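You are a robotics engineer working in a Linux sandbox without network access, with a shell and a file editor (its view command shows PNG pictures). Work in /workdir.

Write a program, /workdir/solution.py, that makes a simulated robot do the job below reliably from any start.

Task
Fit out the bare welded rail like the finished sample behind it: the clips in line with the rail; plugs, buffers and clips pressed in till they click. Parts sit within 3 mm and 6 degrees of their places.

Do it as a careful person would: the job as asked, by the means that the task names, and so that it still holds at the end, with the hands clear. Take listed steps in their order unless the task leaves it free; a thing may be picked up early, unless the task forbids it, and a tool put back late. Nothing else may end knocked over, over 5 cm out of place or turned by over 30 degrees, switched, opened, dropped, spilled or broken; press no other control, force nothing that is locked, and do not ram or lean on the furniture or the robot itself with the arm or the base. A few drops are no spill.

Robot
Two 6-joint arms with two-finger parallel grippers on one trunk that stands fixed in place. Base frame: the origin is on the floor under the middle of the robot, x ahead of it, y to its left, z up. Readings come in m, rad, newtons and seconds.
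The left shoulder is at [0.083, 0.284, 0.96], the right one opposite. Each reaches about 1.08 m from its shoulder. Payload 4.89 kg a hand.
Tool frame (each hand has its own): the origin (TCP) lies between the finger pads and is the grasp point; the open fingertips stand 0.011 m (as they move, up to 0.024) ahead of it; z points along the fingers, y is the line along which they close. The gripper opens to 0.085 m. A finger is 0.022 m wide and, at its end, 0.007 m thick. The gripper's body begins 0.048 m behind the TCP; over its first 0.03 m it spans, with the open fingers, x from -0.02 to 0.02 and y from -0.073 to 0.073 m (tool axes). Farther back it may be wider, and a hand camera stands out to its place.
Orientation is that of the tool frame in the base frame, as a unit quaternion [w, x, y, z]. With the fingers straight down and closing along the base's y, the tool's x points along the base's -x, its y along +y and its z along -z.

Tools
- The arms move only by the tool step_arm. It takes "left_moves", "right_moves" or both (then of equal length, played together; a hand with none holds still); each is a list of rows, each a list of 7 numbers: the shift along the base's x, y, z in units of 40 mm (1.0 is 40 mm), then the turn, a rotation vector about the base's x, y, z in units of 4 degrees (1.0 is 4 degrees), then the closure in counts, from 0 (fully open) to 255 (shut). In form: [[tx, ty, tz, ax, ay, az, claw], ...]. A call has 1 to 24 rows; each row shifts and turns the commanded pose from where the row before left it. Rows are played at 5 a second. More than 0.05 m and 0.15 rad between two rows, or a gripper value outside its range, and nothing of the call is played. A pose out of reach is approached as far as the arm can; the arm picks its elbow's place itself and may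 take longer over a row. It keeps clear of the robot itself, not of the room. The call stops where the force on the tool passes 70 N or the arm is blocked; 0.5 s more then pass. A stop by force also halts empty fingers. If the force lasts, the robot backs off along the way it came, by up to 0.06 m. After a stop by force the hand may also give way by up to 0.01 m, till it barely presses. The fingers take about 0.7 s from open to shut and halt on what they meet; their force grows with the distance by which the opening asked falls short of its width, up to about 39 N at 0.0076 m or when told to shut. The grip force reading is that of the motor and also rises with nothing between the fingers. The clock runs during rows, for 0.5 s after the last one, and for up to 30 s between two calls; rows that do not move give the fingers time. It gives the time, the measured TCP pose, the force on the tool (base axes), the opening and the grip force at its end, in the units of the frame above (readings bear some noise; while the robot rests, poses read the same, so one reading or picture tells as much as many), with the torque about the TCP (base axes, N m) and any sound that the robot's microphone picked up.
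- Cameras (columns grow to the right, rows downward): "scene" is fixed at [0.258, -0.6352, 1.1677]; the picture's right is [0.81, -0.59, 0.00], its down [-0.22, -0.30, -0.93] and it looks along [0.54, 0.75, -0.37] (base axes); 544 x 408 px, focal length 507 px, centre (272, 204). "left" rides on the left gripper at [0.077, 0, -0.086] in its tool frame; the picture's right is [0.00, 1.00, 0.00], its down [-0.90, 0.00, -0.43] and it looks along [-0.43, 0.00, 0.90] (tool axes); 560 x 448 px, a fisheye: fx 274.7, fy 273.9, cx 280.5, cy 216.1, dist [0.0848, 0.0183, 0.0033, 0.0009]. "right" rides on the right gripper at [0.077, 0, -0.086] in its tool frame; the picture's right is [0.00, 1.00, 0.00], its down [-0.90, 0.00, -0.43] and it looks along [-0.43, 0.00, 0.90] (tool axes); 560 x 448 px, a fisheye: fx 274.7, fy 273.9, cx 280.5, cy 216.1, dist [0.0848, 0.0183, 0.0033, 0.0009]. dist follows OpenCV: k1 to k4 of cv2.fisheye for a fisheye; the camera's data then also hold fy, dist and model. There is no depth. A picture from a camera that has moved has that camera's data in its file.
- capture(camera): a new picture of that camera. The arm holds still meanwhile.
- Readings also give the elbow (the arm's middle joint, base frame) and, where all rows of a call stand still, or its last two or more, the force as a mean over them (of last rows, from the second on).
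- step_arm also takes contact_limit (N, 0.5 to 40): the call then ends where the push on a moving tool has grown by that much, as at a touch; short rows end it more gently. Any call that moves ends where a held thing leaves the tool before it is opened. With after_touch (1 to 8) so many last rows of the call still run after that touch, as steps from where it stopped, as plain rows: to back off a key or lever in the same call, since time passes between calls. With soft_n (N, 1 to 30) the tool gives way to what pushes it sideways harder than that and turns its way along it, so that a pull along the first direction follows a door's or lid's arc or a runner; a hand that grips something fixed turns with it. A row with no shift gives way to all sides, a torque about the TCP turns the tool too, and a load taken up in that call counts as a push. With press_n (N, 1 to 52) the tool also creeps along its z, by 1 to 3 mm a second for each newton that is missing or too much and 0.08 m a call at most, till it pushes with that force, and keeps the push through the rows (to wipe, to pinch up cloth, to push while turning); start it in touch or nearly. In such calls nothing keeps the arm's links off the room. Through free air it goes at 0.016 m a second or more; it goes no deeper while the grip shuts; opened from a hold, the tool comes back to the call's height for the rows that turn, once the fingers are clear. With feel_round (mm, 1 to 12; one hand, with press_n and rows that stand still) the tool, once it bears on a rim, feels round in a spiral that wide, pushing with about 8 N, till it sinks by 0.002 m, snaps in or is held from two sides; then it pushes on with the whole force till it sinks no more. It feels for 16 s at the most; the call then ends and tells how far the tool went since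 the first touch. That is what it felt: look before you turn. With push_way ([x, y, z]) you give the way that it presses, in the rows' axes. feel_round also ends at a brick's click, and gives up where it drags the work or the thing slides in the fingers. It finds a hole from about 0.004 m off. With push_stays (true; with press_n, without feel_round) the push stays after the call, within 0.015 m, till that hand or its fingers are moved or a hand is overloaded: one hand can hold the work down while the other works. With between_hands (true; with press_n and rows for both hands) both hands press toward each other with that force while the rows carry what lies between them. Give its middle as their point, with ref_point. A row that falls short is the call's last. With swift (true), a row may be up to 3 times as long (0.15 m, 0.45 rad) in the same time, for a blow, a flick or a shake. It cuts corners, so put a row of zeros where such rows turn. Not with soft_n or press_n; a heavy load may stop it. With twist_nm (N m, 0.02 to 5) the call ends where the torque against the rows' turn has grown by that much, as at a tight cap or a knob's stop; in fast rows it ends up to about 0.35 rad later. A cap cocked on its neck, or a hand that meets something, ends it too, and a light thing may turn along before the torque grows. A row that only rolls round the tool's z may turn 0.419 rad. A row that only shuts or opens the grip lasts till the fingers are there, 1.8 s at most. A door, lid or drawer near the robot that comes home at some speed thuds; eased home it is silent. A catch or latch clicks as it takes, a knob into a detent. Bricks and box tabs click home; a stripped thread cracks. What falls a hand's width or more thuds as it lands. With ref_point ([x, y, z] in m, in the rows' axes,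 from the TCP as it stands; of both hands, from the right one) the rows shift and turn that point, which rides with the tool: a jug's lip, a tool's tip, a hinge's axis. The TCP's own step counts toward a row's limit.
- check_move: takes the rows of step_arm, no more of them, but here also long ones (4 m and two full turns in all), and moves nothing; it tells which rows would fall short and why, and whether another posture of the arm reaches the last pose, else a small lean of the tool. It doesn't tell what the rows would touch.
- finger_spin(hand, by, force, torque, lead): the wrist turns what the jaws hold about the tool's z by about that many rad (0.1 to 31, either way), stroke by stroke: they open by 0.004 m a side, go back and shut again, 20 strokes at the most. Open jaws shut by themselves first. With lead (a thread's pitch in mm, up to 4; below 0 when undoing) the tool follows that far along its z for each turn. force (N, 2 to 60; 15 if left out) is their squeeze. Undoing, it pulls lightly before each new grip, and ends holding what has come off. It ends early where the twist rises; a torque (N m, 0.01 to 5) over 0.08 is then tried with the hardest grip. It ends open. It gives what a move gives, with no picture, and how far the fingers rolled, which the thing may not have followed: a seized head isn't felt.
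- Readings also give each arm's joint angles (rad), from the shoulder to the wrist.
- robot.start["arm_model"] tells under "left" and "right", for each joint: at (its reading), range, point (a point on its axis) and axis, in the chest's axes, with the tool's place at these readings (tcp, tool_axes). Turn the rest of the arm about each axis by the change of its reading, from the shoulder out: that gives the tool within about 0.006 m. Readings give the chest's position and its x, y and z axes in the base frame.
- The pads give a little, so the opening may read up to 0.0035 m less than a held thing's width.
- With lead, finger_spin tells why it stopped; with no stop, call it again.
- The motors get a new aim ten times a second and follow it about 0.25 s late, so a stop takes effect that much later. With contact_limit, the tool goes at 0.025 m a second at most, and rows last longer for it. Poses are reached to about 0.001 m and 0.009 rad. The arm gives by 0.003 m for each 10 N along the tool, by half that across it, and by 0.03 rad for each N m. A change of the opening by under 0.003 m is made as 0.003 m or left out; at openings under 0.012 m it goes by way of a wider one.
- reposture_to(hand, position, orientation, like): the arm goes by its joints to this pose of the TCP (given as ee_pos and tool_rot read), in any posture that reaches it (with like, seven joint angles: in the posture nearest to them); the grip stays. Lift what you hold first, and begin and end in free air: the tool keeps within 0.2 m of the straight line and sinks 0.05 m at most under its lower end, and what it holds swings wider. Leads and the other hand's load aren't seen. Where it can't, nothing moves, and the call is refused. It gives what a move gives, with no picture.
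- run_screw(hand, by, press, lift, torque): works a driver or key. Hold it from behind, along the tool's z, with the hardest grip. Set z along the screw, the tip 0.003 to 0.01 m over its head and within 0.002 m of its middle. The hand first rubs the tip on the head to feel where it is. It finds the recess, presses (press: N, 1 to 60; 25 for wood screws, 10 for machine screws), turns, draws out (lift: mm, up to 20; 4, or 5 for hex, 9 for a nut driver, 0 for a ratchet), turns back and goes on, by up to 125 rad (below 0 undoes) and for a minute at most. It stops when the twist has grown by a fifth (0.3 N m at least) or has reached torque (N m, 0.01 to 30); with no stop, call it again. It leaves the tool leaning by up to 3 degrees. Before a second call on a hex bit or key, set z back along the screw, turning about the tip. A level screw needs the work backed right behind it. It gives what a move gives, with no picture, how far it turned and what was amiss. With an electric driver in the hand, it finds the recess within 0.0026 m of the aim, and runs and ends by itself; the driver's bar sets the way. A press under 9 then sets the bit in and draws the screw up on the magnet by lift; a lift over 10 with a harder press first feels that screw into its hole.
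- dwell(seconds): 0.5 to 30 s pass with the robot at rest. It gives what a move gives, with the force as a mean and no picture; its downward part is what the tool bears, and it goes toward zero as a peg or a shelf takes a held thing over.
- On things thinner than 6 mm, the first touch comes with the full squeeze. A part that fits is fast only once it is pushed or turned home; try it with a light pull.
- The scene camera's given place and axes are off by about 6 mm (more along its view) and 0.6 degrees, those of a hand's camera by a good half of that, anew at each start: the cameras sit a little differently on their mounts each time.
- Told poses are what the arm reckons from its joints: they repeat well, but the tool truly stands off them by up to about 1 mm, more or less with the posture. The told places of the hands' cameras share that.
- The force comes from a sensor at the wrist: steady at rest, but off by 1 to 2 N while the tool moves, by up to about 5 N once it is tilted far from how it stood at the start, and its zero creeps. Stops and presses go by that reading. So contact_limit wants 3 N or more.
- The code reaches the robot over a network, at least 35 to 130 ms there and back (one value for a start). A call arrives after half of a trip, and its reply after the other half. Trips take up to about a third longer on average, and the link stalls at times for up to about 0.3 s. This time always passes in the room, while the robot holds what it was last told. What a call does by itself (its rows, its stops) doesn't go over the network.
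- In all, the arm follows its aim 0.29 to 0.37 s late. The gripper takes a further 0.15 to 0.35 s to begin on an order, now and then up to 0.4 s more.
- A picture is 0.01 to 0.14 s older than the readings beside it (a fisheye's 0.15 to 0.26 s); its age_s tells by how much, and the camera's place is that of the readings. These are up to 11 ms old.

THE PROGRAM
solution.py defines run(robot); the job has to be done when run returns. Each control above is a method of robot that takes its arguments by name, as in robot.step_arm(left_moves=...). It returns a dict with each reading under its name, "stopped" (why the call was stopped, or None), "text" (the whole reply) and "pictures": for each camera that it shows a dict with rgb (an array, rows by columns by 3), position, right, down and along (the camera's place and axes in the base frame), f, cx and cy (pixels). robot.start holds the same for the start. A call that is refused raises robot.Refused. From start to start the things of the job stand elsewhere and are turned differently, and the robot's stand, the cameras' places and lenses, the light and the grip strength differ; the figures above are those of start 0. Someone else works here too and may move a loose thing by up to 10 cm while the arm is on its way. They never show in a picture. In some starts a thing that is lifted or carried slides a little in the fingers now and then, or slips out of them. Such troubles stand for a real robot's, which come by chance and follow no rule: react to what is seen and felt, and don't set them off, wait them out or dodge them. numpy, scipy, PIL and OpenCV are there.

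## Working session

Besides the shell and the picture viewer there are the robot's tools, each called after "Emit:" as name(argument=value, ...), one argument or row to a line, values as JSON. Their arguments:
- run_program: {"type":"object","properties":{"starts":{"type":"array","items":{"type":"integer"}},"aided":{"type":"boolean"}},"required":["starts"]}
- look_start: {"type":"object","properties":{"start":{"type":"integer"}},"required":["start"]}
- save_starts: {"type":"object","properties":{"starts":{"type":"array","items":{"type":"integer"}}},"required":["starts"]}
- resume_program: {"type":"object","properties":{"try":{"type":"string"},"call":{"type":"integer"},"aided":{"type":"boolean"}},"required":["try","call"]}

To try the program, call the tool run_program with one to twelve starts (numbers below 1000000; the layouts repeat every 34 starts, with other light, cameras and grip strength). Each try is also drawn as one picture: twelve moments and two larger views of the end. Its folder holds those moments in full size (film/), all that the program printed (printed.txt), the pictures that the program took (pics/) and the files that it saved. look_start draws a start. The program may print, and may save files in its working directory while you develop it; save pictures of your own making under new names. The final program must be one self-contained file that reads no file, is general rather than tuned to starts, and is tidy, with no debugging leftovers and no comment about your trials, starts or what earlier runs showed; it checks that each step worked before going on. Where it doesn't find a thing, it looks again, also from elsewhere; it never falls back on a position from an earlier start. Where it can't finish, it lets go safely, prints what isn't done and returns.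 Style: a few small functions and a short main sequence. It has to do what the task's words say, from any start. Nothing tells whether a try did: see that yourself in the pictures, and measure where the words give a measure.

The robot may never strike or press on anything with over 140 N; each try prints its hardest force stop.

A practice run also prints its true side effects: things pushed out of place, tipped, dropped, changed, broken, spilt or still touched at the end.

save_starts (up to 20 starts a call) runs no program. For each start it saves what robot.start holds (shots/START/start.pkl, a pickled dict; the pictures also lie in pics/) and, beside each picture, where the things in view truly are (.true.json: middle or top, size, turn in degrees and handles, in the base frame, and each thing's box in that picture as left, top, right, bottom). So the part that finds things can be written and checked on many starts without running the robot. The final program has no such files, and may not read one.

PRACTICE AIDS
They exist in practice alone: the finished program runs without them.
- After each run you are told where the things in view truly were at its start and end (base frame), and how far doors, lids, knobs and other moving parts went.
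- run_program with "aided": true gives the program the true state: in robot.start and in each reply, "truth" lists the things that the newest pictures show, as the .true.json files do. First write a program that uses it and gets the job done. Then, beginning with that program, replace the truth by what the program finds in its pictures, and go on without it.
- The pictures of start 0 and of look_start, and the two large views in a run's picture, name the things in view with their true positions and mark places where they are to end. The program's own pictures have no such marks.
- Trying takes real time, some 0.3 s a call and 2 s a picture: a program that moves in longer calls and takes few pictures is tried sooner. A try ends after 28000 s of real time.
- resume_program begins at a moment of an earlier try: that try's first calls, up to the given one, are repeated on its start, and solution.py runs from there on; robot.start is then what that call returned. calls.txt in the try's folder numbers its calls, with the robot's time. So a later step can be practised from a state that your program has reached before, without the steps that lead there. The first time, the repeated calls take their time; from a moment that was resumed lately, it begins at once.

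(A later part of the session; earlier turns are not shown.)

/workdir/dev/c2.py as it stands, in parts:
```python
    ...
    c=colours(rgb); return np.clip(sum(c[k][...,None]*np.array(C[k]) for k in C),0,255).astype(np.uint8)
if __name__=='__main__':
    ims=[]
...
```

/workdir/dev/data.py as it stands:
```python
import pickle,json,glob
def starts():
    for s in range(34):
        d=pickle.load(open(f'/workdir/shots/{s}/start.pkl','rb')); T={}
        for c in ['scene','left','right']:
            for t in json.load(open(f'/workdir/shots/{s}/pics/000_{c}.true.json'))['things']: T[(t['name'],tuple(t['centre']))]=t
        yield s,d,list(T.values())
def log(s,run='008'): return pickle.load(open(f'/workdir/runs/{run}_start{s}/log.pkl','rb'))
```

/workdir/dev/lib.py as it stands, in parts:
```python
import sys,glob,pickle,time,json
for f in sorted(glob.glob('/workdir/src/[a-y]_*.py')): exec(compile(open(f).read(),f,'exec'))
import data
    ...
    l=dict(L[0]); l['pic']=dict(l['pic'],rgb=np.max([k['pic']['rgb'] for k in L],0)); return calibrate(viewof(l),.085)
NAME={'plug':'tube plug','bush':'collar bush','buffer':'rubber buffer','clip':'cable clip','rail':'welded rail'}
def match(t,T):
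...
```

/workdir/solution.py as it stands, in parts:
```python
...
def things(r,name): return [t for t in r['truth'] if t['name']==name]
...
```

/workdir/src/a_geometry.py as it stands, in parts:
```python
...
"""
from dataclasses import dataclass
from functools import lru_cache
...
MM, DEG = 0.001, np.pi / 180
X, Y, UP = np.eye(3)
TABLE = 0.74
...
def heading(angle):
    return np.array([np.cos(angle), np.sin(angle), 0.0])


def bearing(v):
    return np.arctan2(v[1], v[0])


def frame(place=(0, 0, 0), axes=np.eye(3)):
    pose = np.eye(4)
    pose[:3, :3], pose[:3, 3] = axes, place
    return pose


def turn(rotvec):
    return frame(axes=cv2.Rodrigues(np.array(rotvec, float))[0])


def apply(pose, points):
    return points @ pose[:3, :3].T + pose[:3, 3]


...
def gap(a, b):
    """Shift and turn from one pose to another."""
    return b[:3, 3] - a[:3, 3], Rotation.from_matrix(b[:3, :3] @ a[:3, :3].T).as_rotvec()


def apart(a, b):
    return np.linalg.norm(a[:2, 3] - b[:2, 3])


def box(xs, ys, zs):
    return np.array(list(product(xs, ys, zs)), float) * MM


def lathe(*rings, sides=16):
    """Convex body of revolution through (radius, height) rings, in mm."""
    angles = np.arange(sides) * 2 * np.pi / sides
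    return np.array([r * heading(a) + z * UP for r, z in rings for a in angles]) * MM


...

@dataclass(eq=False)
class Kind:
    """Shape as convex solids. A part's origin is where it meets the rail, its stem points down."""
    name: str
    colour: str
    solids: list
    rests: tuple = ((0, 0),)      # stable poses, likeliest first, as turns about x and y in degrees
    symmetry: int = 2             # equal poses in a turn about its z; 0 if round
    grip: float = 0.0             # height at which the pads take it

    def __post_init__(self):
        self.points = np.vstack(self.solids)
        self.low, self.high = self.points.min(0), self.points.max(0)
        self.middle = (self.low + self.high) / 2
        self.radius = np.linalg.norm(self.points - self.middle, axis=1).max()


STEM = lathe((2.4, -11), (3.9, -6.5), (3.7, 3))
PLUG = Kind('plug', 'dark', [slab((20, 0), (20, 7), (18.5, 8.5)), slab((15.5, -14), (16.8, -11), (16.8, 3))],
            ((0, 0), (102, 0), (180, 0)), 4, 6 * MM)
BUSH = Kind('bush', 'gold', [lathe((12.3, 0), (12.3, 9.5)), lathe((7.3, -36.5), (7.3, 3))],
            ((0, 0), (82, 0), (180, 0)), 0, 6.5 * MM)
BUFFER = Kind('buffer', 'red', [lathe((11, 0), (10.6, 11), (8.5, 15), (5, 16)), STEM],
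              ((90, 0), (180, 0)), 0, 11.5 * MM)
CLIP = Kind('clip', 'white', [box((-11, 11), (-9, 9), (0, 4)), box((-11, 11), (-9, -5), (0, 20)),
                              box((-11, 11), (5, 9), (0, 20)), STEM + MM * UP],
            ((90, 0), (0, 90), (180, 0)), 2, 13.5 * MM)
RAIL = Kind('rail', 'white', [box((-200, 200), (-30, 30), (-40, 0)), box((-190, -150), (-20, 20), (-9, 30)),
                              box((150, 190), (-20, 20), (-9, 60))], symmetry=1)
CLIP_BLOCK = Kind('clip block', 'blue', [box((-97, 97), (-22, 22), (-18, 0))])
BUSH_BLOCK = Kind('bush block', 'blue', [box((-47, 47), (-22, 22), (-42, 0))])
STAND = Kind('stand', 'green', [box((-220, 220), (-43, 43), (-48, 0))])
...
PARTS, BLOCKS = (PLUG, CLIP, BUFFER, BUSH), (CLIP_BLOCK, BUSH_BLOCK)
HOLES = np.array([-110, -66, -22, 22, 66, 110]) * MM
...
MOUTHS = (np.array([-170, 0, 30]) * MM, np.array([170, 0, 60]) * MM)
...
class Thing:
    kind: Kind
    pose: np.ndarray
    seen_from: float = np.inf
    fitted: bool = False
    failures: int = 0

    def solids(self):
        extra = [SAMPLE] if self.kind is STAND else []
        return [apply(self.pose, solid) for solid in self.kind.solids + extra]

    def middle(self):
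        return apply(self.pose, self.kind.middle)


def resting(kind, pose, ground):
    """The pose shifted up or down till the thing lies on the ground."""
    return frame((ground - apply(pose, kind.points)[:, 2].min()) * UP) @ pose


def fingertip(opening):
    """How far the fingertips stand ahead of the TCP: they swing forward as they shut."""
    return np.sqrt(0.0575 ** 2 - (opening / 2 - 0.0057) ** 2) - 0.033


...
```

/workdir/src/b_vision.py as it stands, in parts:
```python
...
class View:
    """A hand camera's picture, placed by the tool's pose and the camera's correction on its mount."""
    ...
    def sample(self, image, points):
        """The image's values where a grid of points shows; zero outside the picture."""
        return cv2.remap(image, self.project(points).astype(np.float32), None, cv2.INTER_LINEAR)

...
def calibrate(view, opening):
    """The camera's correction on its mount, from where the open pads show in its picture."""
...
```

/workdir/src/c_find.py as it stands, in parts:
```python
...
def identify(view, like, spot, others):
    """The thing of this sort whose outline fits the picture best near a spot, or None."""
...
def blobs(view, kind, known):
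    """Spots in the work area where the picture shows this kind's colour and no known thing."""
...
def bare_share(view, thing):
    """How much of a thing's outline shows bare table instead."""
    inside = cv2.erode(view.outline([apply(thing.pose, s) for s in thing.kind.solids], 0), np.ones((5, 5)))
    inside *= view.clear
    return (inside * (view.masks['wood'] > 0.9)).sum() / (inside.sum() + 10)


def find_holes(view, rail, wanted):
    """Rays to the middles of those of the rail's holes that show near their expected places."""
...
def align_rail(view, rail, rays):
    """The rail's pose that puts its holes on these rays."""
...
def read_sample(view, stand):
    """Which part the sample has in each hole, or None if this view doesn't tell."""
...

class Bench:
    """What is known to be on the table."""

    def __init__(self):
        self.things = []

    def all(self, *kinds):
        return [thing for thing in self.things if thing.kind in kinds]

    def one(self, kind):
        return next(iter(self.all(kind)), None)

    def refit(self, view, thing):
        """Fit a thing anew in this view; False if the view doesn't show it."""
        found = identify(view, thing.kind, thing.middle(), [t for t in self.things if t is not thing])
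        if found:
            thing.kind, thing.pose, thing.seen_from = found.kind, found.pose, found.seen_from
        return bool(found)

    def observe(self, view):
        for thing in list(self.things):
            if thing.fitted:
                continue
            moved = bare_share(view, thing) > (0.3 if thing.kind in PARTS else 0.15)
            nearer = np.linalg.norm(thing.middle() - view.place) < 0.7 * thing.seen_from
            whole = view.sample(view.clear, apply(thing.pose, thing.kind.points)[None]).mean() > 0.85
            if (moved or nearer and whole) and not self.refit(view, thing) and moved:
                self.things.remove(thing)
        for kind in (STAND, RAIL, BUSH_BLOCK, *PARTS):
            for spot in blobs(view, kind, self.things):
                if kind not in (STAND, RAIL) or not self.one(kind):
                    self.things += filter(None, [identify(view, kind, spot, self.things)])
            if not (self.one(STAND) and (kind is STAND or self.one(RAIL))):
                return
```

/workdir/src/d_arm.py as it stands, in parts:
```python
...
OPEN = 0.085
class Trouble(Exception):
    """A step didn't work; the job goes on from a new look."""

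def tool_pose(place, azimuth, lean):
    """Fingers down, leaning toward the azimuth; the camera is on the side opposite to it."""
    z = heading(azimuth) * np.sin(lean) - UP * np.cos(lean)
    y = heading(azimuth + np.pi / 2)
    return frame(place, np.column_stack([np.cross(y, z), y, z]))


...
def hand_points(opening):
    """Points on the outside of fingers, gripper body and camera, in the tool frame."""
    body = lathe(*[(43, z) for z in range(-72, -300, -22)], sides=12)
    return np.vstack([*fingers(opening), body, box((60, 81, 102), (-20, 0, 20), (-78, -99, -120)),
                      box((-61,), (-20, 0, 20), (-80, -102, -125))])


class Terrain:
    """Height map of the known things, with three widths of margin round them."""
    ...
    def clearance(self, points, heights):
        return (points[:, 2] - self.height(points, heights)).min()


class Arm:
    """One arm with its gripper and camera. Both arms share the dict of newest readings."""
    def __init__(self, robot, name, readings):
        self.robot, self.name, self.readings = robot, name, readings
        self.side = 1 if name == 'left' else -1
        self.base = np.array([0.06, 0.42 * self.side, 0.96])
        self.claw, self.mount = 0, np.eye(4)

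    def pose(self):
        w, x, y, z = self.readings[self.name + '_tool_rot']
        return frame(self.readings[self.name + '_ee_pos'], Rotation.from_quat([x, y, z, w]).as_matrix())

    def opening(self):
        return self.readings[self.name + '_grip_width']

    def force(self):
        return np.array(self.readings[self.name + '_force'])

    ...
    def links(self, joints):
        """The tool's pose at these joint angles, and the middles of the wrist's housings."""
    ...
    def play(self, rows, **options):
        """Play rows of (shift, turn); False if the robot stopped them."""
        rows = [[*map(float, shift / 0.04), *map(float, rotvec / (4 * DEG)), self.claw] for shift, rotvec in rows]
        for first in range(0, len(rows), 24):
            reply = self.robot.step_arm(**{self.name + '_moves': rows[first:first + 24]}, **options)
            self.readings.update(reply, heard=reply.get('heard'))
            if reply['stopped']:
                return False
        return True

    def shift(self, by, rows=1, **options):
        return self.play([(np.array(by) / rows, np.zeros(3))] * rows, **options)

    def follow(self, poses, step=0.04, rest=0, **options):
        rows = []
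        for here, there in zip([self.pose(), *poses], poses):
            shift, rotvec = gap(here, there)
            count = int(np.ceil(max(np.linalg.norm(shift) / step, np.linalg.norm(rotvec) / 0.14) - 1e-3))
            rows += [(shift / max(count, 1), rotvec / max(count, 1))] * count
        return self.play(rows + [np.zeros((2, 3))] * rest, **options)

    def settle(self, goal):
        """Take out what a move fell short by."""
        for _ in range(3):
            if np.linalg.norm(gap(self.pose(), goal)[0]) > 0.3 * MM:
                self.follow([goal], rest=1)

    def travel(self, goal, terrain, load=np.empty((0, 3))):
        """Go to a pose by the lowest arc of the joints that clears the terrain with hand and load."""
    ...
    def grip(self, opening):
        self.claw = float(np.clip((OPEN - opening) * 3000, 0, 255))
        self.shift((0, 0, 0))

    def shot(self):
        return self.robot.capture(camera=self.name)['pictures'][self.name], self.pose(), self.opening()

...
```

```bash
cd /workdir/src; python3 - <<'E'
s=open('a_geometry.py').read()
s=s.replace("    fitted: bool = False\n    failures: int = 0\n","")
s=s.replace('''def resting(kind''','''@dataclass(eq=False)
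class Seat:
    """A place on the rail, the kind of part it takes, and how far that part has got."""
    kind: Kind
    place: np.ndarray
    hole: int = None
    filled: bool = False
    done: bool = False
    tries: int = 0


def equal_poses(kind, pose):
    count = kind.symmetry or 24
    return [pose @ turn(2 * np.pi * i / count * UP) for i in range(count)]


def resting(kind''')
open('a_geometry.py','w').write(s)
s=open('c_find.py').read()
a=s.index("class Bench")
s=s[:a]+'''class Bench:
    """What is known to be on the table, and the seats on the rail."""

    def __init__(self):
        self.things, self.seats = [], []

    def all(self, kind):
        return [thing for thing in self.things if thing.kind is kind]

    def one(self, kind):
        return next(iter(self.all(kind)), None)

    def seat_pose(self, seat):
        return self.one(RAIL).pose @ frame(seat.place)

    def known(self, but=None):
        fitted = [Thing(s.kind, self.seat_pose(s)) for s in self.seats if s.filled and s is not but and self.one(RAIL)]
        return [thing for thing in self.things if thing is not but] + fitted

    def refit(self, view, thing):
        """Fit a thing anew in this view; False if the view doesn't show it."""
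        found = identify(view, thing.kind, thing.middle(), self.known(but=thing))
        if found:
            thing.kind, thing.pose, thing.seen_from = found.kind, found.pose, found.seen_from
        return bool(found)

    def observe(self, view):
        """Drop what has gone, refit what is seen from nearer, add what is new."""
        for thing in list(self.things):
            moved = bare_share(view, thing) > (0.3 if thing.kind in PARTS else 0.15)
            nearer = np.linalg.norm(thing.middle() - view.place) < 0.7 * thing.seen_from
            whole = view.sample(view.clear, apply(thing.pose, thing.kind.points)[None]).mean() > 0.85
            if (moved or nearer and whole) and not self.refit(view, thing) and moved:
                self.things.remove(thing)
        for kind in (STAND, RAIL, BUSH_BLOCK, *PARTS):
            for spot in blobs(view, kind, self.known()):
                if kind not in (STAND, RAIL) or not self.one(kind):
                    self.things += filter(None, [identify(view, kind, spot, self.known())])
            if kind in (STAND, RAIL) and not self.one(kind):
                return

    def sight_rail(self, view):
        """Place the rail exactly by its open holes; gives those that were seen."""
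        rail = self.one(RAIL)
        wanted = set(range(len(HOLES))) - {seat.hole for seat in self.seats if seat.filled}
        rays, reverse = (find_holes(view, pose, wanted) for pose in (rail.pose, rail.pose @ turn(np.pi * UP)))
        if len(reverse) > len(rays) + 1 and not any(seat.filled for seat in self.seats):
            rail.pose, rays = rail.pose @ turn(np.pi * UP), reverse
        if rays:
            rail.pose, rail.seen_from = align_rail(view, rail.pose, rays), 0
        return set(rays)
'''
open('c_find.py','w').write(s)
s=open('d_arm.py').read()
s=s.replace("            self.readings.update(reply, heard=reply.get('heard'))\n","            self.readings.update(reply)\n            self.clicks += 'snap' in str(reply.get('heard'))\n")
s=s.replace("self.claw, self.mount = 0, np.eye(4)","self.claw, self.clicks, self.mount, self.failed_at = 0, 0, np.eye(4), []")
open('d_arm.py','w').write(s)
E
cat > e_plan.py <<'E'


# ---------------------------------------------------------------- planning

LEANS = np.array([0, 12, -12, 24, -24, 37, -37, 45, -45, 53, -53]) * DEG
SLACK = 10 * MM      # how much wider than a part the fingers stand before and after holding it


@dataclass
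class Move:
    """One way to take a part and bring it to a seat or, with no seat, to a free spot."""
    cost: float
    arm: Arm
    pick: np.ndarray
    width: float
    hold: np.ndarray             # the part's pose in the tool frame
    goal: np.ndarray = None      # the part's pose at the end
    seat: Seat = None
    short: float = 0.0           # how far above the goal the fingers have to stop


def cheapest(moves):
    return min((move for move in moves if move and move.cost < np.inf), key=lambda move: move.cost, default=None)


def pinch(spot, depth, width, azimuth, lean):
    """Tool pose with the pads centred on a spot and their lowest corner some depth below it."""
    way, slope = -1 if lean < 0 else 1, np.tan(abs(lean)) + 1e-9
    middle = (min(depth / slope, 0.022 / np.cos(lean) - depth * slope) - depth * slope) / 2
    corner = spot - depth * UP - way * middle * heading(azimuth)
    return tool_pose(corner, azimuth, lean) @ frame([-way * 0.011, 0, -fingertip(width)])


def hover(pose, rise=0.07):
    """A pose above a working pose from which the camera sees the work past the fingertips."""
    return frame(rise * (UP - (pose[2, 0] > 0) * pose[:3, 2] * [1, 1, 0])) @ pose


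def strain(arm, pose, opening, terrain):
    """How awkward it is to work at a pose; infinite if it is out of reach or something is in the way."""
    joints = arm.joints(pose) if pose[2, 2] < -np.cos(54 * DEG) else None
    if joints is None or arm.joints(frame(0.08 * UP) @ pose) is None:
        return np.inf
    points = apply(pose, hand_points(round(opening, 3)))
    if terrain.clearance(points, terrain.tight) < 0.5 * MM or terrain.clearance(arm.links(joints)[1], terrain.wide) < 0.07:
        return np.inf
    cramped = terrain.clearance(points, terrain.roomy) < 0.5 * MM
    failures = sum(apart(pose, old) < 0.04 and np.abs(pose - old)[:3, :3].max() < 0.3 for old in arm.failed_at)
    return (cramped + 2 * failures + (1 + pose[2, 2]) + 3 * max(0, 0.9 - joints[2])
            + 0.03 * joints[5] ** 2 + 3 * max(0, abs(joints[5]) - 2.7) + max(0, -0.4 - joints[3]))


def picks(arm, kind, pose, ground, terrain):
    """The best way to take a part for each distinct way of holding it."""
    upright, best = abs(pose[2, 2]) > 0.9, {}
    floor = pose[2, 3] if pose[2, 2] > 0.9 else ground
    axes = (0,) if upright and kind.symmetry != 2 else (0, 1, 2)
    for variant, axis, lean in product(equal_poses(kind, pose), axes, LEANS):
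        for way in (1, -1) if axis == 2 else (1,):
            if abs(variant[2, axis]) > 0.1 or not upright and min(abs(variant[2, :2])) > 0.1 or axis == 1 and kind is not CLIP:
                continue
            width = kind.high[axis] - kind.low[axis]
            spot = apply(variant, (kind.middle[2] if axis == 2 else kind.grip) * UP)
            tool = pinch(spot, spot[2] - floor - 2 * MM, width, bearing(way * variant[:3, axis]) - np.pi / 2, lean)
            cost = strain(arm, tool, width + SLACK, terrain) + 1.5 * (axis > 0)
            cost += 0.1 * np.abs(tool - arm.pose())[:3, :3].max()
            hold = np.linalg.inv(tool) @ variant
            key = tuple((hold[:3, :3] * 50 + 0.3).round().ravel())
            best[key] = cheapest([best.get(key), Move(cost, arm, tool, width, hold)])
    return [move for move in best.values() if move]


def deliveries(move, kind, goal, terrain, seat=None):
    """The move, completed by each way of bringing the held part to a goal."""
    for variant in equal_poses(kind, goal):
        tool = variant @ np.linalg.inv(move.hold)
        if abs(tool[2, 1]) < 0.1 and tool[2, 2] < -0.5:
            points = apply(tool, np.vstack([hand_points(round(move.width + gap_, 3)) for gap_ in (0, SLACK)]))
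            short = max(0, 1.5 * MM - terrain.clearance(points, terrain.tight))
            if short < (min(-kind.low[2] - 5 * MM, 25 * MM) if seat else 1 * MM):
                cost = strain(move.arm, frame(short * UP) @ tool, move.width + SLACK, terrain) + 60 * short
                yield replace(move, cost=move.cost + cost, goal=variant, seat=seat, short=short)


def direct_move(bench, moves, seats, terrain):
    """The best of these ways to take a part, carried on to one of the seats."""
    return cheapest(done for move in moves for seat in seats
                    for done in deliveries(move, seat.kind, bench.seat_pose(seat), terrain, seat))


def free_spots(bench, terrain):
    """Places on the table before the rail with room round them, the handiest first."""
    spots = box(range(640, 900, 30), range(-390, 400, 30), [TABLE / MM])
    rings = lathe((25, 0), (50, 0))
    spots = spots[[bench.on_table(spot + rings) for spot in spots] & (terrain.height(spots, terrain.wide) < TABLE + MM)]
    return spots[np.argsort(np.linalg.norm((spots - [0.76, 0, TABLE]) * [1, 0.5, 1], axis=1))]


def indirect_move(bench, arms, kind, moves, seats, terrain):
    """The best way to set a part down so that one of the arms can then take it to a seat."""
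    rests = [turn(np.array([*angles, 0]) * DEG) for angles in kind.rests if max(angles) < 180]
    found = []
    for spot in free_spots(bench, terrain)[::2]:
        for rest, yaw in product(rests[:2], range(0, 360, 30)):
            if rest[2, 2] > 0.9 and yaw >= (90 if kind.symmetry else 1):
                continue
            pose = resting(kind, frame(spot) @ turn(yaw * DEG * UP) @ rest, TABLE)
            first = cheapest(done for move in moves for done in deliveries(move, kind, pose, terrain))
            then = first and direct_move(bench, [m for arm in arms for m in picks(arm, kind, pose, TABLE, terrain)], seats, terrain)
            if then:
                found.append(replace(first, cost=first.cost + then.cost + 3 * (rest is not rests[0])))
        if len(found) > 8:
            break
    return cheapest(found)


def plan(bench, arms, part, seats, indirect):
    """The best move that gets a part to one of these seats, or a step nearer to one."""
    terrain = Terrain(bench.known(but=part))
    ground = terrain.height(part.middle()[None], terrain.tight)[0]
    ground = ground if ground < part.middle()[2] else TABLE
    moves = [move for arm in arms for move in picks(arm, part.kind, part.pose, ground, terrain)]
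    best = direct_move(bench, moves, seats, terrain)
    return best or indirect and moves and indirect_move(bench, arms, part.kind, moves, seats, terrain) or None


def press_pose(arms, kind, seat_pose, terrain):
    """Arm and tool pose that put the shut fingertips on the top of a seated part."""
    options = []
    for arm, variant, lean in product(arms, equal_poses(kind, seat_pose), LEANS):
        tool = pinch(apply(variant, kind.high[2] * UP), 0, 0, bearing(variant[:3, 1]), lean)
        options.append((strain(arm, tool, 0, terrain) + 0.3 * np.abs(tool - arm.pose()).max(), arm, tool))
    cost, arm, tool = min(options, key=lambda option: option[0])
    if cost == np.inf:
        raise Trouble(f'no room to press the {kind.name}')
    return arm, tool


def viewpoint(arms, target, terrain, slant=0.0, distance=0.27):
    """Arm and tool pose that show a target from about this slant; not one that was used before."""
    options = []
    for arm, azimuth, lean in product(arms, np.arange(-180, 180, 30) * DEG, np.arange(-48, 49, 12) * DEG):
        sight = heading(azimuth) * np.sin(lean + 12 * DEG) - UP * np.cos(lean + 12 * DEG)
        tool = tool_pose(target - distance * sight, azimuth, lean) @ frame(-CAMERA_PLACE)
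        if terrain.clearance(apply(tool, hand_points(OPEN)), terrain.wide) > 0.02:
            options.append((strain(arm, tool, OPEN, terrain) + 2 * abs(abs(lean + 12 * DEG) - slant), arm, tool))
    cost, arm, tool = min(options, key=lambda option: option[0], default=(np.inf, None, None))
    return (arm, tool) if cost < np.inf else viewpoint(arms, target, terrain, slant, distance + 0.1)
E
sed -i 's/^from dataclasses import dataclass/from dataclasses import dataclass, replace/' a_geometry.py
python3 - <<'E'
s=open('/workdir/src/c_find.py').read()
s=s.replace('''        self.things, self.seats = [], []
''','''        self.things, self.seats, self.views = [], [], []
''')
s=s.replace('''    def refit(self''','''    def on_table(self, points):
        """Whether the first look round showed wood at all of these points."""
        return np.max([view.sample(view.masks['wood'], points[None]) for view in self.views], 0).min() > 0.5

    def refit(self''')
open('/workdir/src/c_find.py','w').write(s)
E
cat > f_job.py <<'E'


# ---------------------------------------------------------------- the job

PECKS = sorted(([i * 1.4 + j % 2 * 0.7, j * 1.2] for i in range(-3, 4) for j in range(-2, 3)),
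               key=lambda p: np.hypot(p[0], 1.6 * p[1]))[:17]


class Job:
    def __init__(self, robot):
        self.robot, self.bench = robot, Bench()
        readings = dict(robot.start)
        self.arms = [Arm(robot, name, readings) for name in ('left', 'right')]
        self.searches = 0

    def go(self, arm, pose, load=np.empty((0, 3))):
        """Move one arm, with the other one out of its way."""
        terrain = Terrain(self.bench.known())
        for other in self.arms:
            if other is not arm:
                self.park(other)
        while terrain.clearance(apply(pose, hand_points(round(arm.opening(), 3))), terrain.tight) < 0:
            pose = frame(0.015 * UP) @ pose
        arm.travel(pose, terrain, load)

    def park(self, arm):
        home = tool_pose([0.5, 0.5 * arm.side, 1.05], 0, 0)
        if apart(arm.pose(), home) > 0.02:
            arm.travel(home, Terrain(self.bench.known()))

    def look(self, target, slant=0.0):
        """Look at a place, from somewhere new each time."""
        arm, pose = viewpoint(self.arms, target, Terrain(self.bench.known()), slant)
        arm.failed_at.append(pose)
        self.go(arm, pose)
        view = arm.view()
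        self.bench.observe(view)
        return view

    def survey(self):
        """Look over the whole table with both hands, and calibrate their cameras on the way."""
        far, near = [], []
        for arm in self.arms:
            shots = []
            arm.grip(OPEN)
            for x, z, lean in ((0.68, 1.06, 40 * DEG), (0.70, 1.00, 12 * DEG)):
                self.go(arm, tool_pose([x, 0.18 * arm.side, z], 0, lean))
                shots.append(arm.shot())
            brightest = np.max([self.robot.start['pictures'][arm.name]['rgb']] + [shot[0]['rgb'] for shot in shots], 0)
            arm.mount = calibrate(View(dict(shots[0][0], rgb=brightest), *shots[0][1:], np.eye(4)), OPEN)
            far.append(View(*shots[0], arm.mount))
            near.append(View(*shots[1], arm.mount))
        self.bench.views = far + near
        for view in self.bench.views:
            self.bench.observe(view)

    def search(self):
        """Look at the next of some places all over the table."""
        places = [(0.95, 0.2), (0.95, -0.2), (0.75, 0), (0.75, 0.35), (0.75, -0.35), (1.05, 0), (1.0, 0.4), (1.0, -0.4)]
        if self.searches >= 3 * len(places):
            raise Stuck('the search found nothing more')
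        self.searches += 1
        self.look(np.array([*places[(self.searches - 1) % len(places)], TABLE]))

    def find_rail(self):
        """Have the rail placed by its holes."""
        while not self.bench.one(RAIL):
            self.search()
        wanted = len(HOLES) - sum(seat.filled and seat.hole is not None for seat in self.bench.seats)
        for _ in range(4):
            view = self.look(self.bench.one(RAIL).pose[:3, 3], 25 * DEG)
            if self.bench.one(RAIL) and len(self.bench.sight_rail(view)) >= wanted - 1:
                return
        raise Trouble('the holes of the rail are not to be seen')

    def read_seats(self):
        """The seats, with the kind of part that the sample has in each."""
        views = self.bench.views
        for _ in range(4):
            kinds = next(filter(None, (read_sample(view, self.bench.one(STAND)) for view in views)), None)
            if kinds:
                seats = [Seat(PLUG, mouth) for mouth in MOUTHS] + [Seat(k, HOLES[i] * X, i) for i, k in enumerate(kinds)]
                self.bench.seats = sorted(seats, key=lambda seat: PARTS.index(seat.kind))
                return
            views = [self.look(apply(self.bench.one(STAND).pose, 0.045 * UP), 55 * DEG)]
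        raise Stuck('the sample cannot be read')

    def take(self, part, move, seats):
        """Look closely at a part, plan again by what that shows, and pick it up."""
        for _ in range(4):
            arm, planned = move.arm, move.pick
            arm.claw = claw_for(move.width + SLACK)
            self.go(arm, hover(planned))
            view = arm.view()
            self.bench.observe(view)
            if part not in self.bench.things or not self.bench.refit(view, part):
                self.bench.things = [thing for thing in self.bench.things if thing is not part]
                raise Trouble(f'the {part.kind.name} is no longer where it was')
            note('hover', part=part, arm=arm)  #D
            move = plan(self.bench, self.arms, part, seats, True)
            if not move:
                raise Trouble(f'no way to take the {part.kind.name}')
            if move.arm is arm and np.abs(move.pick - planned).max() < 0.35 and apart(move.pick, planned) < 0.02:
                break
        else:
            arm.failed_at.append(planned)
            raise Trouble(f'the {part.kind.name} looks different each time')
        note('move', move=move)  #D
        arm.claw = claw_for(move.width + SLACK)
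        self.go(arm, frame(0.025 * UP) @ move.pick)
        self.bench.things.remove(part)
        down = arm.follow([move.pick], 0.005, contact_limit=12) or gap(arm.pose(), move.pick)[0][2] > -2 * MM
        if down:
            arm.settle(move.pick)
            move.hold = np.linalg.inv(arm.pose()) @ move.pick @ move.hold
            move.hold[1, 3] = (np.linalg.inv(move.pick) @ move.pick @ move.hold)[1, 3] * (abs(move.hold[1, 2]) > 0.5)
            arm.grip(0)
        note('gripped', arm=arm, move=move)  #D
        if not down or abs(arm.opening() - move.width + MM) > 3 * MM:
            arm.failed_at.append(move.pick)
            raise Trouble(f'missed the {part.kind.name}')
        arm.shift(0.02 * UP, 2)
        self.check_hold(move)
        return move

    def check_hold(self, move):
        if move.arm.opening() < move.width - 6 * MM:
            raise Trouble('the part has slipped out of the fingers')

    def let_go(self, move):
        move.arm.grip(move.width + SLACK)
        move.arm.shift((0, 0, 0), 2)
        move.arm.shift(0.04 * UP, 3)

    def set_down(self, move, kind):
        arm, tool = move.arm, frame((move.short + 0.5 * MM) * UP) @ move.goal @ np.linalg.inv(move.hold)
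        self.go(arm, frame(0.02 * UP) @ tool, apply(move.hold, kind.points))
        self.check_hold(move)
        arm.follow([tool], 0.004, contact_limit=5)
        self.let_go(move)
        self.bench.things.append(Thing(kind, move.goal))

    def insert(self, move):
        """Carry the held part to its seat, feel it into the hole and press it home if the grip allows."""
        arm, seat, stem = move.arm, move.seat, -move.seat.kind.low[2]
        load = apply(move.hold, seat.kind.points)
        on_rail = np.linalg.inv(self.bench.one(RAIL).pose) @ move.goal @ np.linalg.inv(move.hold)
        self.go(arm, hover(frame(stem * UP) @ self.bench.one(RAIL).pose @ on_rail, 0.055), load)
        self.check_hold(move)
        seen = self.bench.sight_rail(arm.view())
        note('sighted', arm=arm, seen=seen, bench=self.bench, move=move)  #D
        seated = self.bench.one(RAIL).pose @ on_rail
        self.go(arm, frame((stem + 0.012) * UP) @ seated, load)
        stop = max(move.short, 0.5 * MM if seat.kind is BUSH else 2.5 * MM)
        if not self.peck(arm, seated, stem, stop):
            raise Trouble(f'the {seat.kind.name} does not go into its hole')
        self.check_hold(move)
        seat.filled = True
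        seat.done = seat.kind is BUSH or move.short < 0.5 * MM and self.press(arm)
        self.let_go(move)

    def peck(self, arm, seated, stem, stop):
        """Lower the stem at points round the aim till it sinks in."""
        side = seated[:3, 1]
        for along, across in PECKS:
            aim = frame((along * np.cross(side, UP) + across * side) * MM) @ seated
            arm.follow([frame((stem + 3.5 * MM) * UP) @ aim], 0.01, rest=1)
            arm.settle(frame((stem + 3.5 * MM) * UP) @ aim)
            arm.shift(-(stem + 3.5 * MM - stop) * UP, int((stem + 6 * MM - stop) / (3 * MM)), contact_limit=8)
            height = arm.pose()[2, 3] - seated[2, 3]
            note('peck', arm=arm, at=(along, across), depth=stem - height, aim=aim)  #D
            if height < stem - 3.8 * MM:
                return True
            arm.shift(max(0, stem + 3.5 * MM - height) * UP)
        return False

    def press(self, arm):
        """Push straight down, harder step by step, till a click is heard; then ease off."""
        clicks, rest = arm.clicks, arm.force()
        for _ in range(16):
            load = arm.force() - rest
            if arm.clicks > clicks or load[2] > 52 or not arm.shift(load * [0.25, 0.25, 0] * MM - 4 * MM * UP, 2):
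                break
        note('pressed', arm=arm, load=arm.force() - rest, click=arm.clicks > clicks)  #D
        for _ in range(5):
            load = arm.force() - rest
            if load[2] > 7:
                arm.shift(0.45 * MM * load, 2)
        return arm.clicks > clicks

    def press_home(self, seat):
        """Press a part that stands in its hole with the shut fingertips."""
        arm, tool = press_pose(self.arms, seat.kind, self.bench.seat_pose(seat), Terrain(self.bench.known(but=seat)))
        seat.tries += 1
        arm.claw = claw_for(0)
        self.go(arm, frame(0.018 * UP) @ tool)
        arm.settle(frame(0.018 * UP) @ tool)
        touched = not arm.shift(-0.027 * UP, 9, contact_limit=6)
        note('touch', arm=arm, height=arm.pose()[2, 3] - tool[2, 3], tool=tool)  #D
        seat.filled = touched
        seat.done = touched and self.press(arm)
        arm.shift(0.04 * UP, 3)

    def step(self):
        """Do the next thing that can be done; False when all seats are done."""
        todo = [seat for seat in self.bench.seats if not seat.done and seat.tries < 3]
        for seat in todo:
            if seat.filled:
                self.press_home(seat)
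                return True
        for kind, indirect in product(PARTS, (False, True)):
            seats = [seat for seat in todo if seat.kind is kind]
            moves = [(plan(self.bench, self.arms, part, seats, indirect), part) for part in self.bench.all(kind) if seats]
            move, part = min((m for m in moves if m[0]), key=lambda m: m[0].cost, default=(None, None))
            if move:
                move = self.take(part, move, seats)
                self.insert(move) if move.seat else self.set_down(move, kind)
                return True
        if todo:
            self.search()
        return bool(todo)

    def recover(self):
        for arm in self.arms:
            if arm.pose()[2, 3] < 0.95:
                arm.grip(min(OPEN, arm.opening() + SLACK))
                arm.shift(0.05 * UP, 3)
                self.look(arm.pose()[:3, 3] * [1, 1, 0] + TABLE * UP)


def run(robot):
    job = Job(robot)
    job.survey()
    job.find_rail()
    job.read_seats()
    note('surveyed', bench=job.bench)  #D
    if SURVEY_ONLY: return  #D
    for _ in range(30):
        try:
            if not job.step():
                break
        except Trouble as trouble:
            print('Trouble:', trouble)
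            job.recover()
    for arm in job.arms:
        job.park(arm)
    print('not done:', [seat.kind.name for seat in job.bench.seats if not seat.done])
E
python3 - <<'E'
s=open('/workdir/src/d_arm.py').read()
s=s.replace('''def tool_pose(''','''class Stuck(Exception):
    """The job cannot go on."""


def claw_for(opening):
    return float(np.clip((OPEN - opening) * 3000, 0, 255))


def tool_pose(''',1)
s=s.replace("self.claw = float(np.clip((OPEN - opening) * 3000, 0, 255))","self.claw = claw_for(opening)")
open('/workdir/src/d_arm.py','w').write(s)
E
cat > z_debug.py <<'E'


import pickle, time, traceback
SURVEY_ONLY = False
_LOG, _STATE = [], dict(truth=None, read=None, calls=0, t0=time.process_time())
_NAME = {'plug': 'tube plug', 'bush': 'collar bush', 'buffer': 'rubber buffer', 'clip': 'cable clip', 'rail': 'welded rail'}
np.set_printoptions(suppress=True, precision=1, linewidth=200)


def _err(kind, pose):
    c = [k for k in _STATE['truth'] or [] if k['name'] == _NAME.get(kind.name, kind.name)]
    if not c:
        return ''
    m = apply(pose, kind.middle)
    k = min(c, key=lambda k: np.linalg.norm(m - k['centre']))
    return f"err {(m - k['centre']) * 1000} true yaw {k['yaw']} tilt {k['tilt']}"


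def _al(p):
    return f"az {np.degrees(bearing(p[:3, 1])) - 90:.0f} lean {np.degrees(np.arcsin(-p[2, 0])):.0f}"


def note(tag, **k):
    r, a = _STATE['read'], k.get('arm')
    s = ''
    if tag == 'hover':
        p = k['part']; s = f"{p.kind.name} {p.middle() * 1000} tilt {np.degrees(np.arccos(p.pose[2, 2])):.0f} x {np.degrees(bearing(p.pose[:3, 0])):.0f} {_err(p.kind, p.pose)}"
    elif tag == 'move':
        m = k['move']; s = f"{m.arm.name} cost {m.cost:.1f} pick {_al(m.pick)} -> {m.seat and m.seat.place * 1000} {m.goal[:2, 3] * 1000} {_al(m.goal @ np.linalg.inv(m.hold))} short {m.short * 1000:.1f}"
    elif tag == 'gripped':
        s = f"w {a.opening() * 1000:.1f} off {gap(k['move'].pick, a.pose())[0] * 1000} f {a.force()}"
    elif tag == 'sighted':
        p = k['bench'].one(RAIL).pose; s = f"{sorted(k['seen'])} {p[:3, 3] * 1000} {np.degrees(bearing(p[:3, 0])):.1f} {_err(RAIL, p)}"
    elif tag == 'peck':
        s = f"{np.array(k['at'])} depth {k['depth'] * 1000:.1f} off {gap(k['aim'], a.pose())[0][:2] * 1000} f {a.force()} tq {np.array(r[a.name + '_ft_torque']) * 100}"
    elif tag == 'pressed':
        s = f"{k['load']} click {k['click']}"
    elif tag == 'touch':
        s = f"{a.name} {_al(k['tool'])} height {k['height'] * 1000:.1f}"
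    elif tag == 'surveyed':
        b = k['bench']; s = ' '.join(t.kind.name for t in b.things) + ' | ' + ' '.join(f"{x.kind.name}{x.hole}" for x in b.seats)
    else:
        s = ' '.join(f'{n}={v}' for n, v in k.items() if n != 'arm')
    _LOG.append(dict(cam=None, tag=tag, text=s, move=k.get('move') and dict(hold=k['move'].hold.copy(), width=k['move'].width, kind=k['move'].seat and k['move'].seat.kind.name)))
    print(f"[{_STATE['calls']} {r['time']:.0f}s] {tag} {s}")


class _Proxy:
    def __init__(self, robot):
        self.robot, self.start = robot, robot.start
        _STATE['read'] = {k: v for k, v in robot.start.items() if k not in ('pictures', 'arm_model')}
        for h in ('left', 'right'):
            if h in robot.start.get('pictures', {}):
                _LOG.append(dict(cam=h, tag='start', pic=robot.start['pictures'][h], truth=robot.start.get('truth'), read=_STATE['read']))

    def step_arm(self, **k):
        r = self.robot.step_arm(**k); _STATE['calls'] += 1
        _STATE['read'] = {n: v for n, v in r.items() if n != 'pictures'}
        if r['stopped'] and 'contact_limit' not in k or r.get('heard') not in (None, 'snap'):
            print(f"[{_STATE['calls']} {r['time']:.0f}s] STOP/HEARD {r['stopped']} {r.get('heard')}")
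        return r

    def capture(self, camera):
        r = self.robot.capture(camera=camera); _STATE['calls'] += 1; _STATE['truth'] = r.get('truth')
        _LOG.append(dict(cam=camera, tag=str(_STATE['calls']), pic=r['pictures'][camera], truth=r.get('truth'), read=_STATE['read']))
        return r


_run = run


def run(robot):
    try:
        _run(_Proxy(robot))
    except Exception:
        print(traceback.format_exc()[-900:])
    finally:
        pickle.dump(_LOG, open('log.pkl', 'wb'))
        print(f"END t={_STATE['read']['time']:.0f} cpu={time.process_time() - _STATE['t0']:.0f}")
E
cd ../dev; cat > build.py <<'E'
import glob,sys
mode=sys.argv[1] if len(sys.argv)>1 else 'debug'
s=''.join(open(f).read() for f in sorted(glob.glob('/workdir/src/[a-y]_*.py')))
if mode=='final': s=''.join(l for l in s.splitlines(True) if not l.rstrip().endswith('#D'))
else:
    s+=open('/workdir/src/z_debug.py').read()
    if mode=='survey': s=s.replace('SURVEY_ONLY = False','SURVEY_ONLY = True')
    for extra in sys.argv[2:]: s+=open(extra).read()
compile(s,'solution.py','exec'); open('/workdir/solution.py','w').write(s); print(mode,len(s.splitlines()),'lines')
E
cat > t7.py <<'E'
# offline planning on true layouts
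from lib import *
KIND={'tube plug':PLUG,'collar bush':BUSH,'rubber buffer':BUFFER,'cable clip':CLIP,'welded rail':RAIL,'clip block':CLIP_BLOCK,'bush block':BUSH_BLOCK}
def world(s,d,T):
    b=Bench()
    for t in T:
        k=KIND[t['name']]; R=turn(t['yaw']*DEG*UP)
        if t['tilt']>45: R=(turn((t['yaw']+90)*DEG*UP) if k is BUFFER else R)@turn(90*DEG*X)
        b.things.append(Thing(k,frame(np.array(t['centre'])-apply(R,k.middle))@R))
    r=b.one(RAIL); r.pose[2,3]=.78; far=max(apply(r.pose,RAIL.points)[:,0].max()+.06,r.pose[0,3]+.13)
    b.things.append(Thing(STAND,frame([far+.043,r.pose[1,3],.788])@turn(np.pi/2*UP)))
    b.on_table=lambda p:p[:,0].min()>min(t.pose[0,3] for t in b.things)-.06
    b.seats=sorted([Seat(PLUG,m) for m in MOUTHS]+[Seat(k,HOLES[i]*X,i) for i,k in enumerate([CLIP,BUSH,BUFFER,CLIP,BUFFER,BUSH])],key=lambda s:PARTS.index(s.kind))
    rd={h+k:v for h,y in(('left',.5),('right',-.5)) for k,v in(('_ee_pos',[.5,y,1.05]),('_tool_rot',[0,0,1,0]))}
    return b,[Arm(None,h,rd) for h in('left','right')]
def lean(p): return np.degrees(np.arcsin(-p[2,0]))
def one(a):
    b,arms=world(*a); out=[]; t=time.time()
    for _ in range(20):
        todo=[s for s in b.seats if not s.filled]; move=None
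        for kind,ind in product(PARTS,(0,1)):
            seats=[s for s in todo if s.kind is kind]
            ms=[(plan(b,arms,p,seats,ind),p) for p in b.all(kind) if seats]
            move,part=min((m for m in ms if m[0]),key=lambda m:m[0].cost,default=(None,None))
            if move: break
        if not move: break
        if move.seat: move.seat.filled=True; b.things.remove(part)
        else: part.pose=move.goal
        out.append(f"{kind.name[:3]}{move.arm.name[0].upper()}{'' if move.seat else '*'}{lean(move.pick):.0f}/{move.cost:.1f}")
    return f"{a[0]} {time.time()-t:.0f}s "+' '.join(out)+(' LEFT '+str([(s.kind.name,s.hole,len(b.all(s.kind))) for s in todo]) if todo else '')
if __name__=='__main__':
    from multiprocessing import Pool
    cv2.setNumThreads(1); S=[int(x) for x in sys.argv[1:]]
    with Pool(2) as p:
        for r in p.imap(one,[a for a in data.starts() if not S or a[0] in S]): print(r,flush=True)
E
export OMP_NUM_THREADS=1 OPENBLAS_NUM_THREADS=1; timeout 500 python3 t7.py 0 5 17 31 14 11; python3 build.py survey
```

```text
0 87s pluL24/0.3 pluR37/0.5 cliL24/0.2 cliR37/0.9 bufL*-0/1.3 bufL45/1.1 bufL*-12/2.3 bufL-37/2.0 busL24/0.3 busL37/1.2
5 88s pluR12/0.1 pluL24/0.3 cliL12/0.1 cliL-45/1.1 bufR*-0/1.4 bufR-37/1.2 bufL*-0/1.2 bufL-37/1.0 busL12/0.1 busL37/0.5
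11 42s pluR-0/0.0 pluL37/0.5 cliR12/0.1 cliL*-0/1.0 cliR-45/0.9 bufL37/2.1 bufL*-0/1.2 bufL-45/1.1 busL12/0.1 busL24/0.3
14 31s pluR24/0.2 pluL24/1.2 cliL37/0.5 cliR*12/1.1 cliL-37/0.9 bufL*-0/1.1 bufL-37/1.0 busR37/0.5 busL45/0.7 LEFT [('buffer', 4, 1)]
17 39s pluR45/1.3 pluR*12/2.7 pluL53/2.6 cliL45/1.8 cliL45/3.3 bufL-37/1.9 bufL*24/4.1 bufL-37/3.2 busL53/3.0 busR53/4.9
31 35s pluR-0/0.0 pluR45/1.8 cliL-45/1.1 cliL*24/3.1 cliR-37/2.9 bufL-37/2.1 bufL*24/1.5 bufR45/1.3 busR-0/0.0 busR24/0.2
survey 1188 lines
```

```bash
cd /workdir; ls; ls src dev runs; wc -l src/*; cat dev/build.py
```

```text
dev
pics
runs
shots
solution.py
src
start0
tr.py
v
dev:
build.py
c2.py
cam.py
corr5L.npy
data.py
e1.py
e2.py
e3.py
e4.py
f1.py
f2.py
f3.py
f4.py
kin.py
lib.py
m1.py
mont.py
t1.py
t2.py
t3.py
t4.py
t5.py
t6.py
t7.py

runs:
002_start5
004_start5
005_start5
006_start5
007_start5
008_start11
008_start14
008_start17
008_start29
008_start30
008_start31
008_start5
008_start8

src:
a_geometry.py
b_vision.py
c_find.py
d_arm.py
e_plan.py
f_job.py
z_debug.py
  172 src/a_geometry.py
  161 src/b_vision.py
  206 src/c_find.py
  175 src/d_arm.py
  148 src/e_plan.py
  247 src/f_job.py
   79 src/z_debug.py
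 1188 total
import glob,sys
mode=sys.argv[1] if len(sys.argv)>1 else 'debug'
s=''.join(open(f).read() for f in sorted(glob.glob('/workdir/src/[a-y]_*.py')))
if mode=='final': s=''.join(l for l in s.splitlines(True) if not l.rstrip().endswith('#D'))
else:
    s+=open('/workdir/src/z_debug.py').read()
    if mode=='survey': s=s.replace('SURVEY_ONLY = False','SURVEY_ONLY = True')
    for extra in sys.argv[2:]: s+=open(extra).read()
compile(s,'solution.py','exec'); open('/workdir/solution.py','w').write(s); print(mode,len(s.splitlines()),'lines')
```

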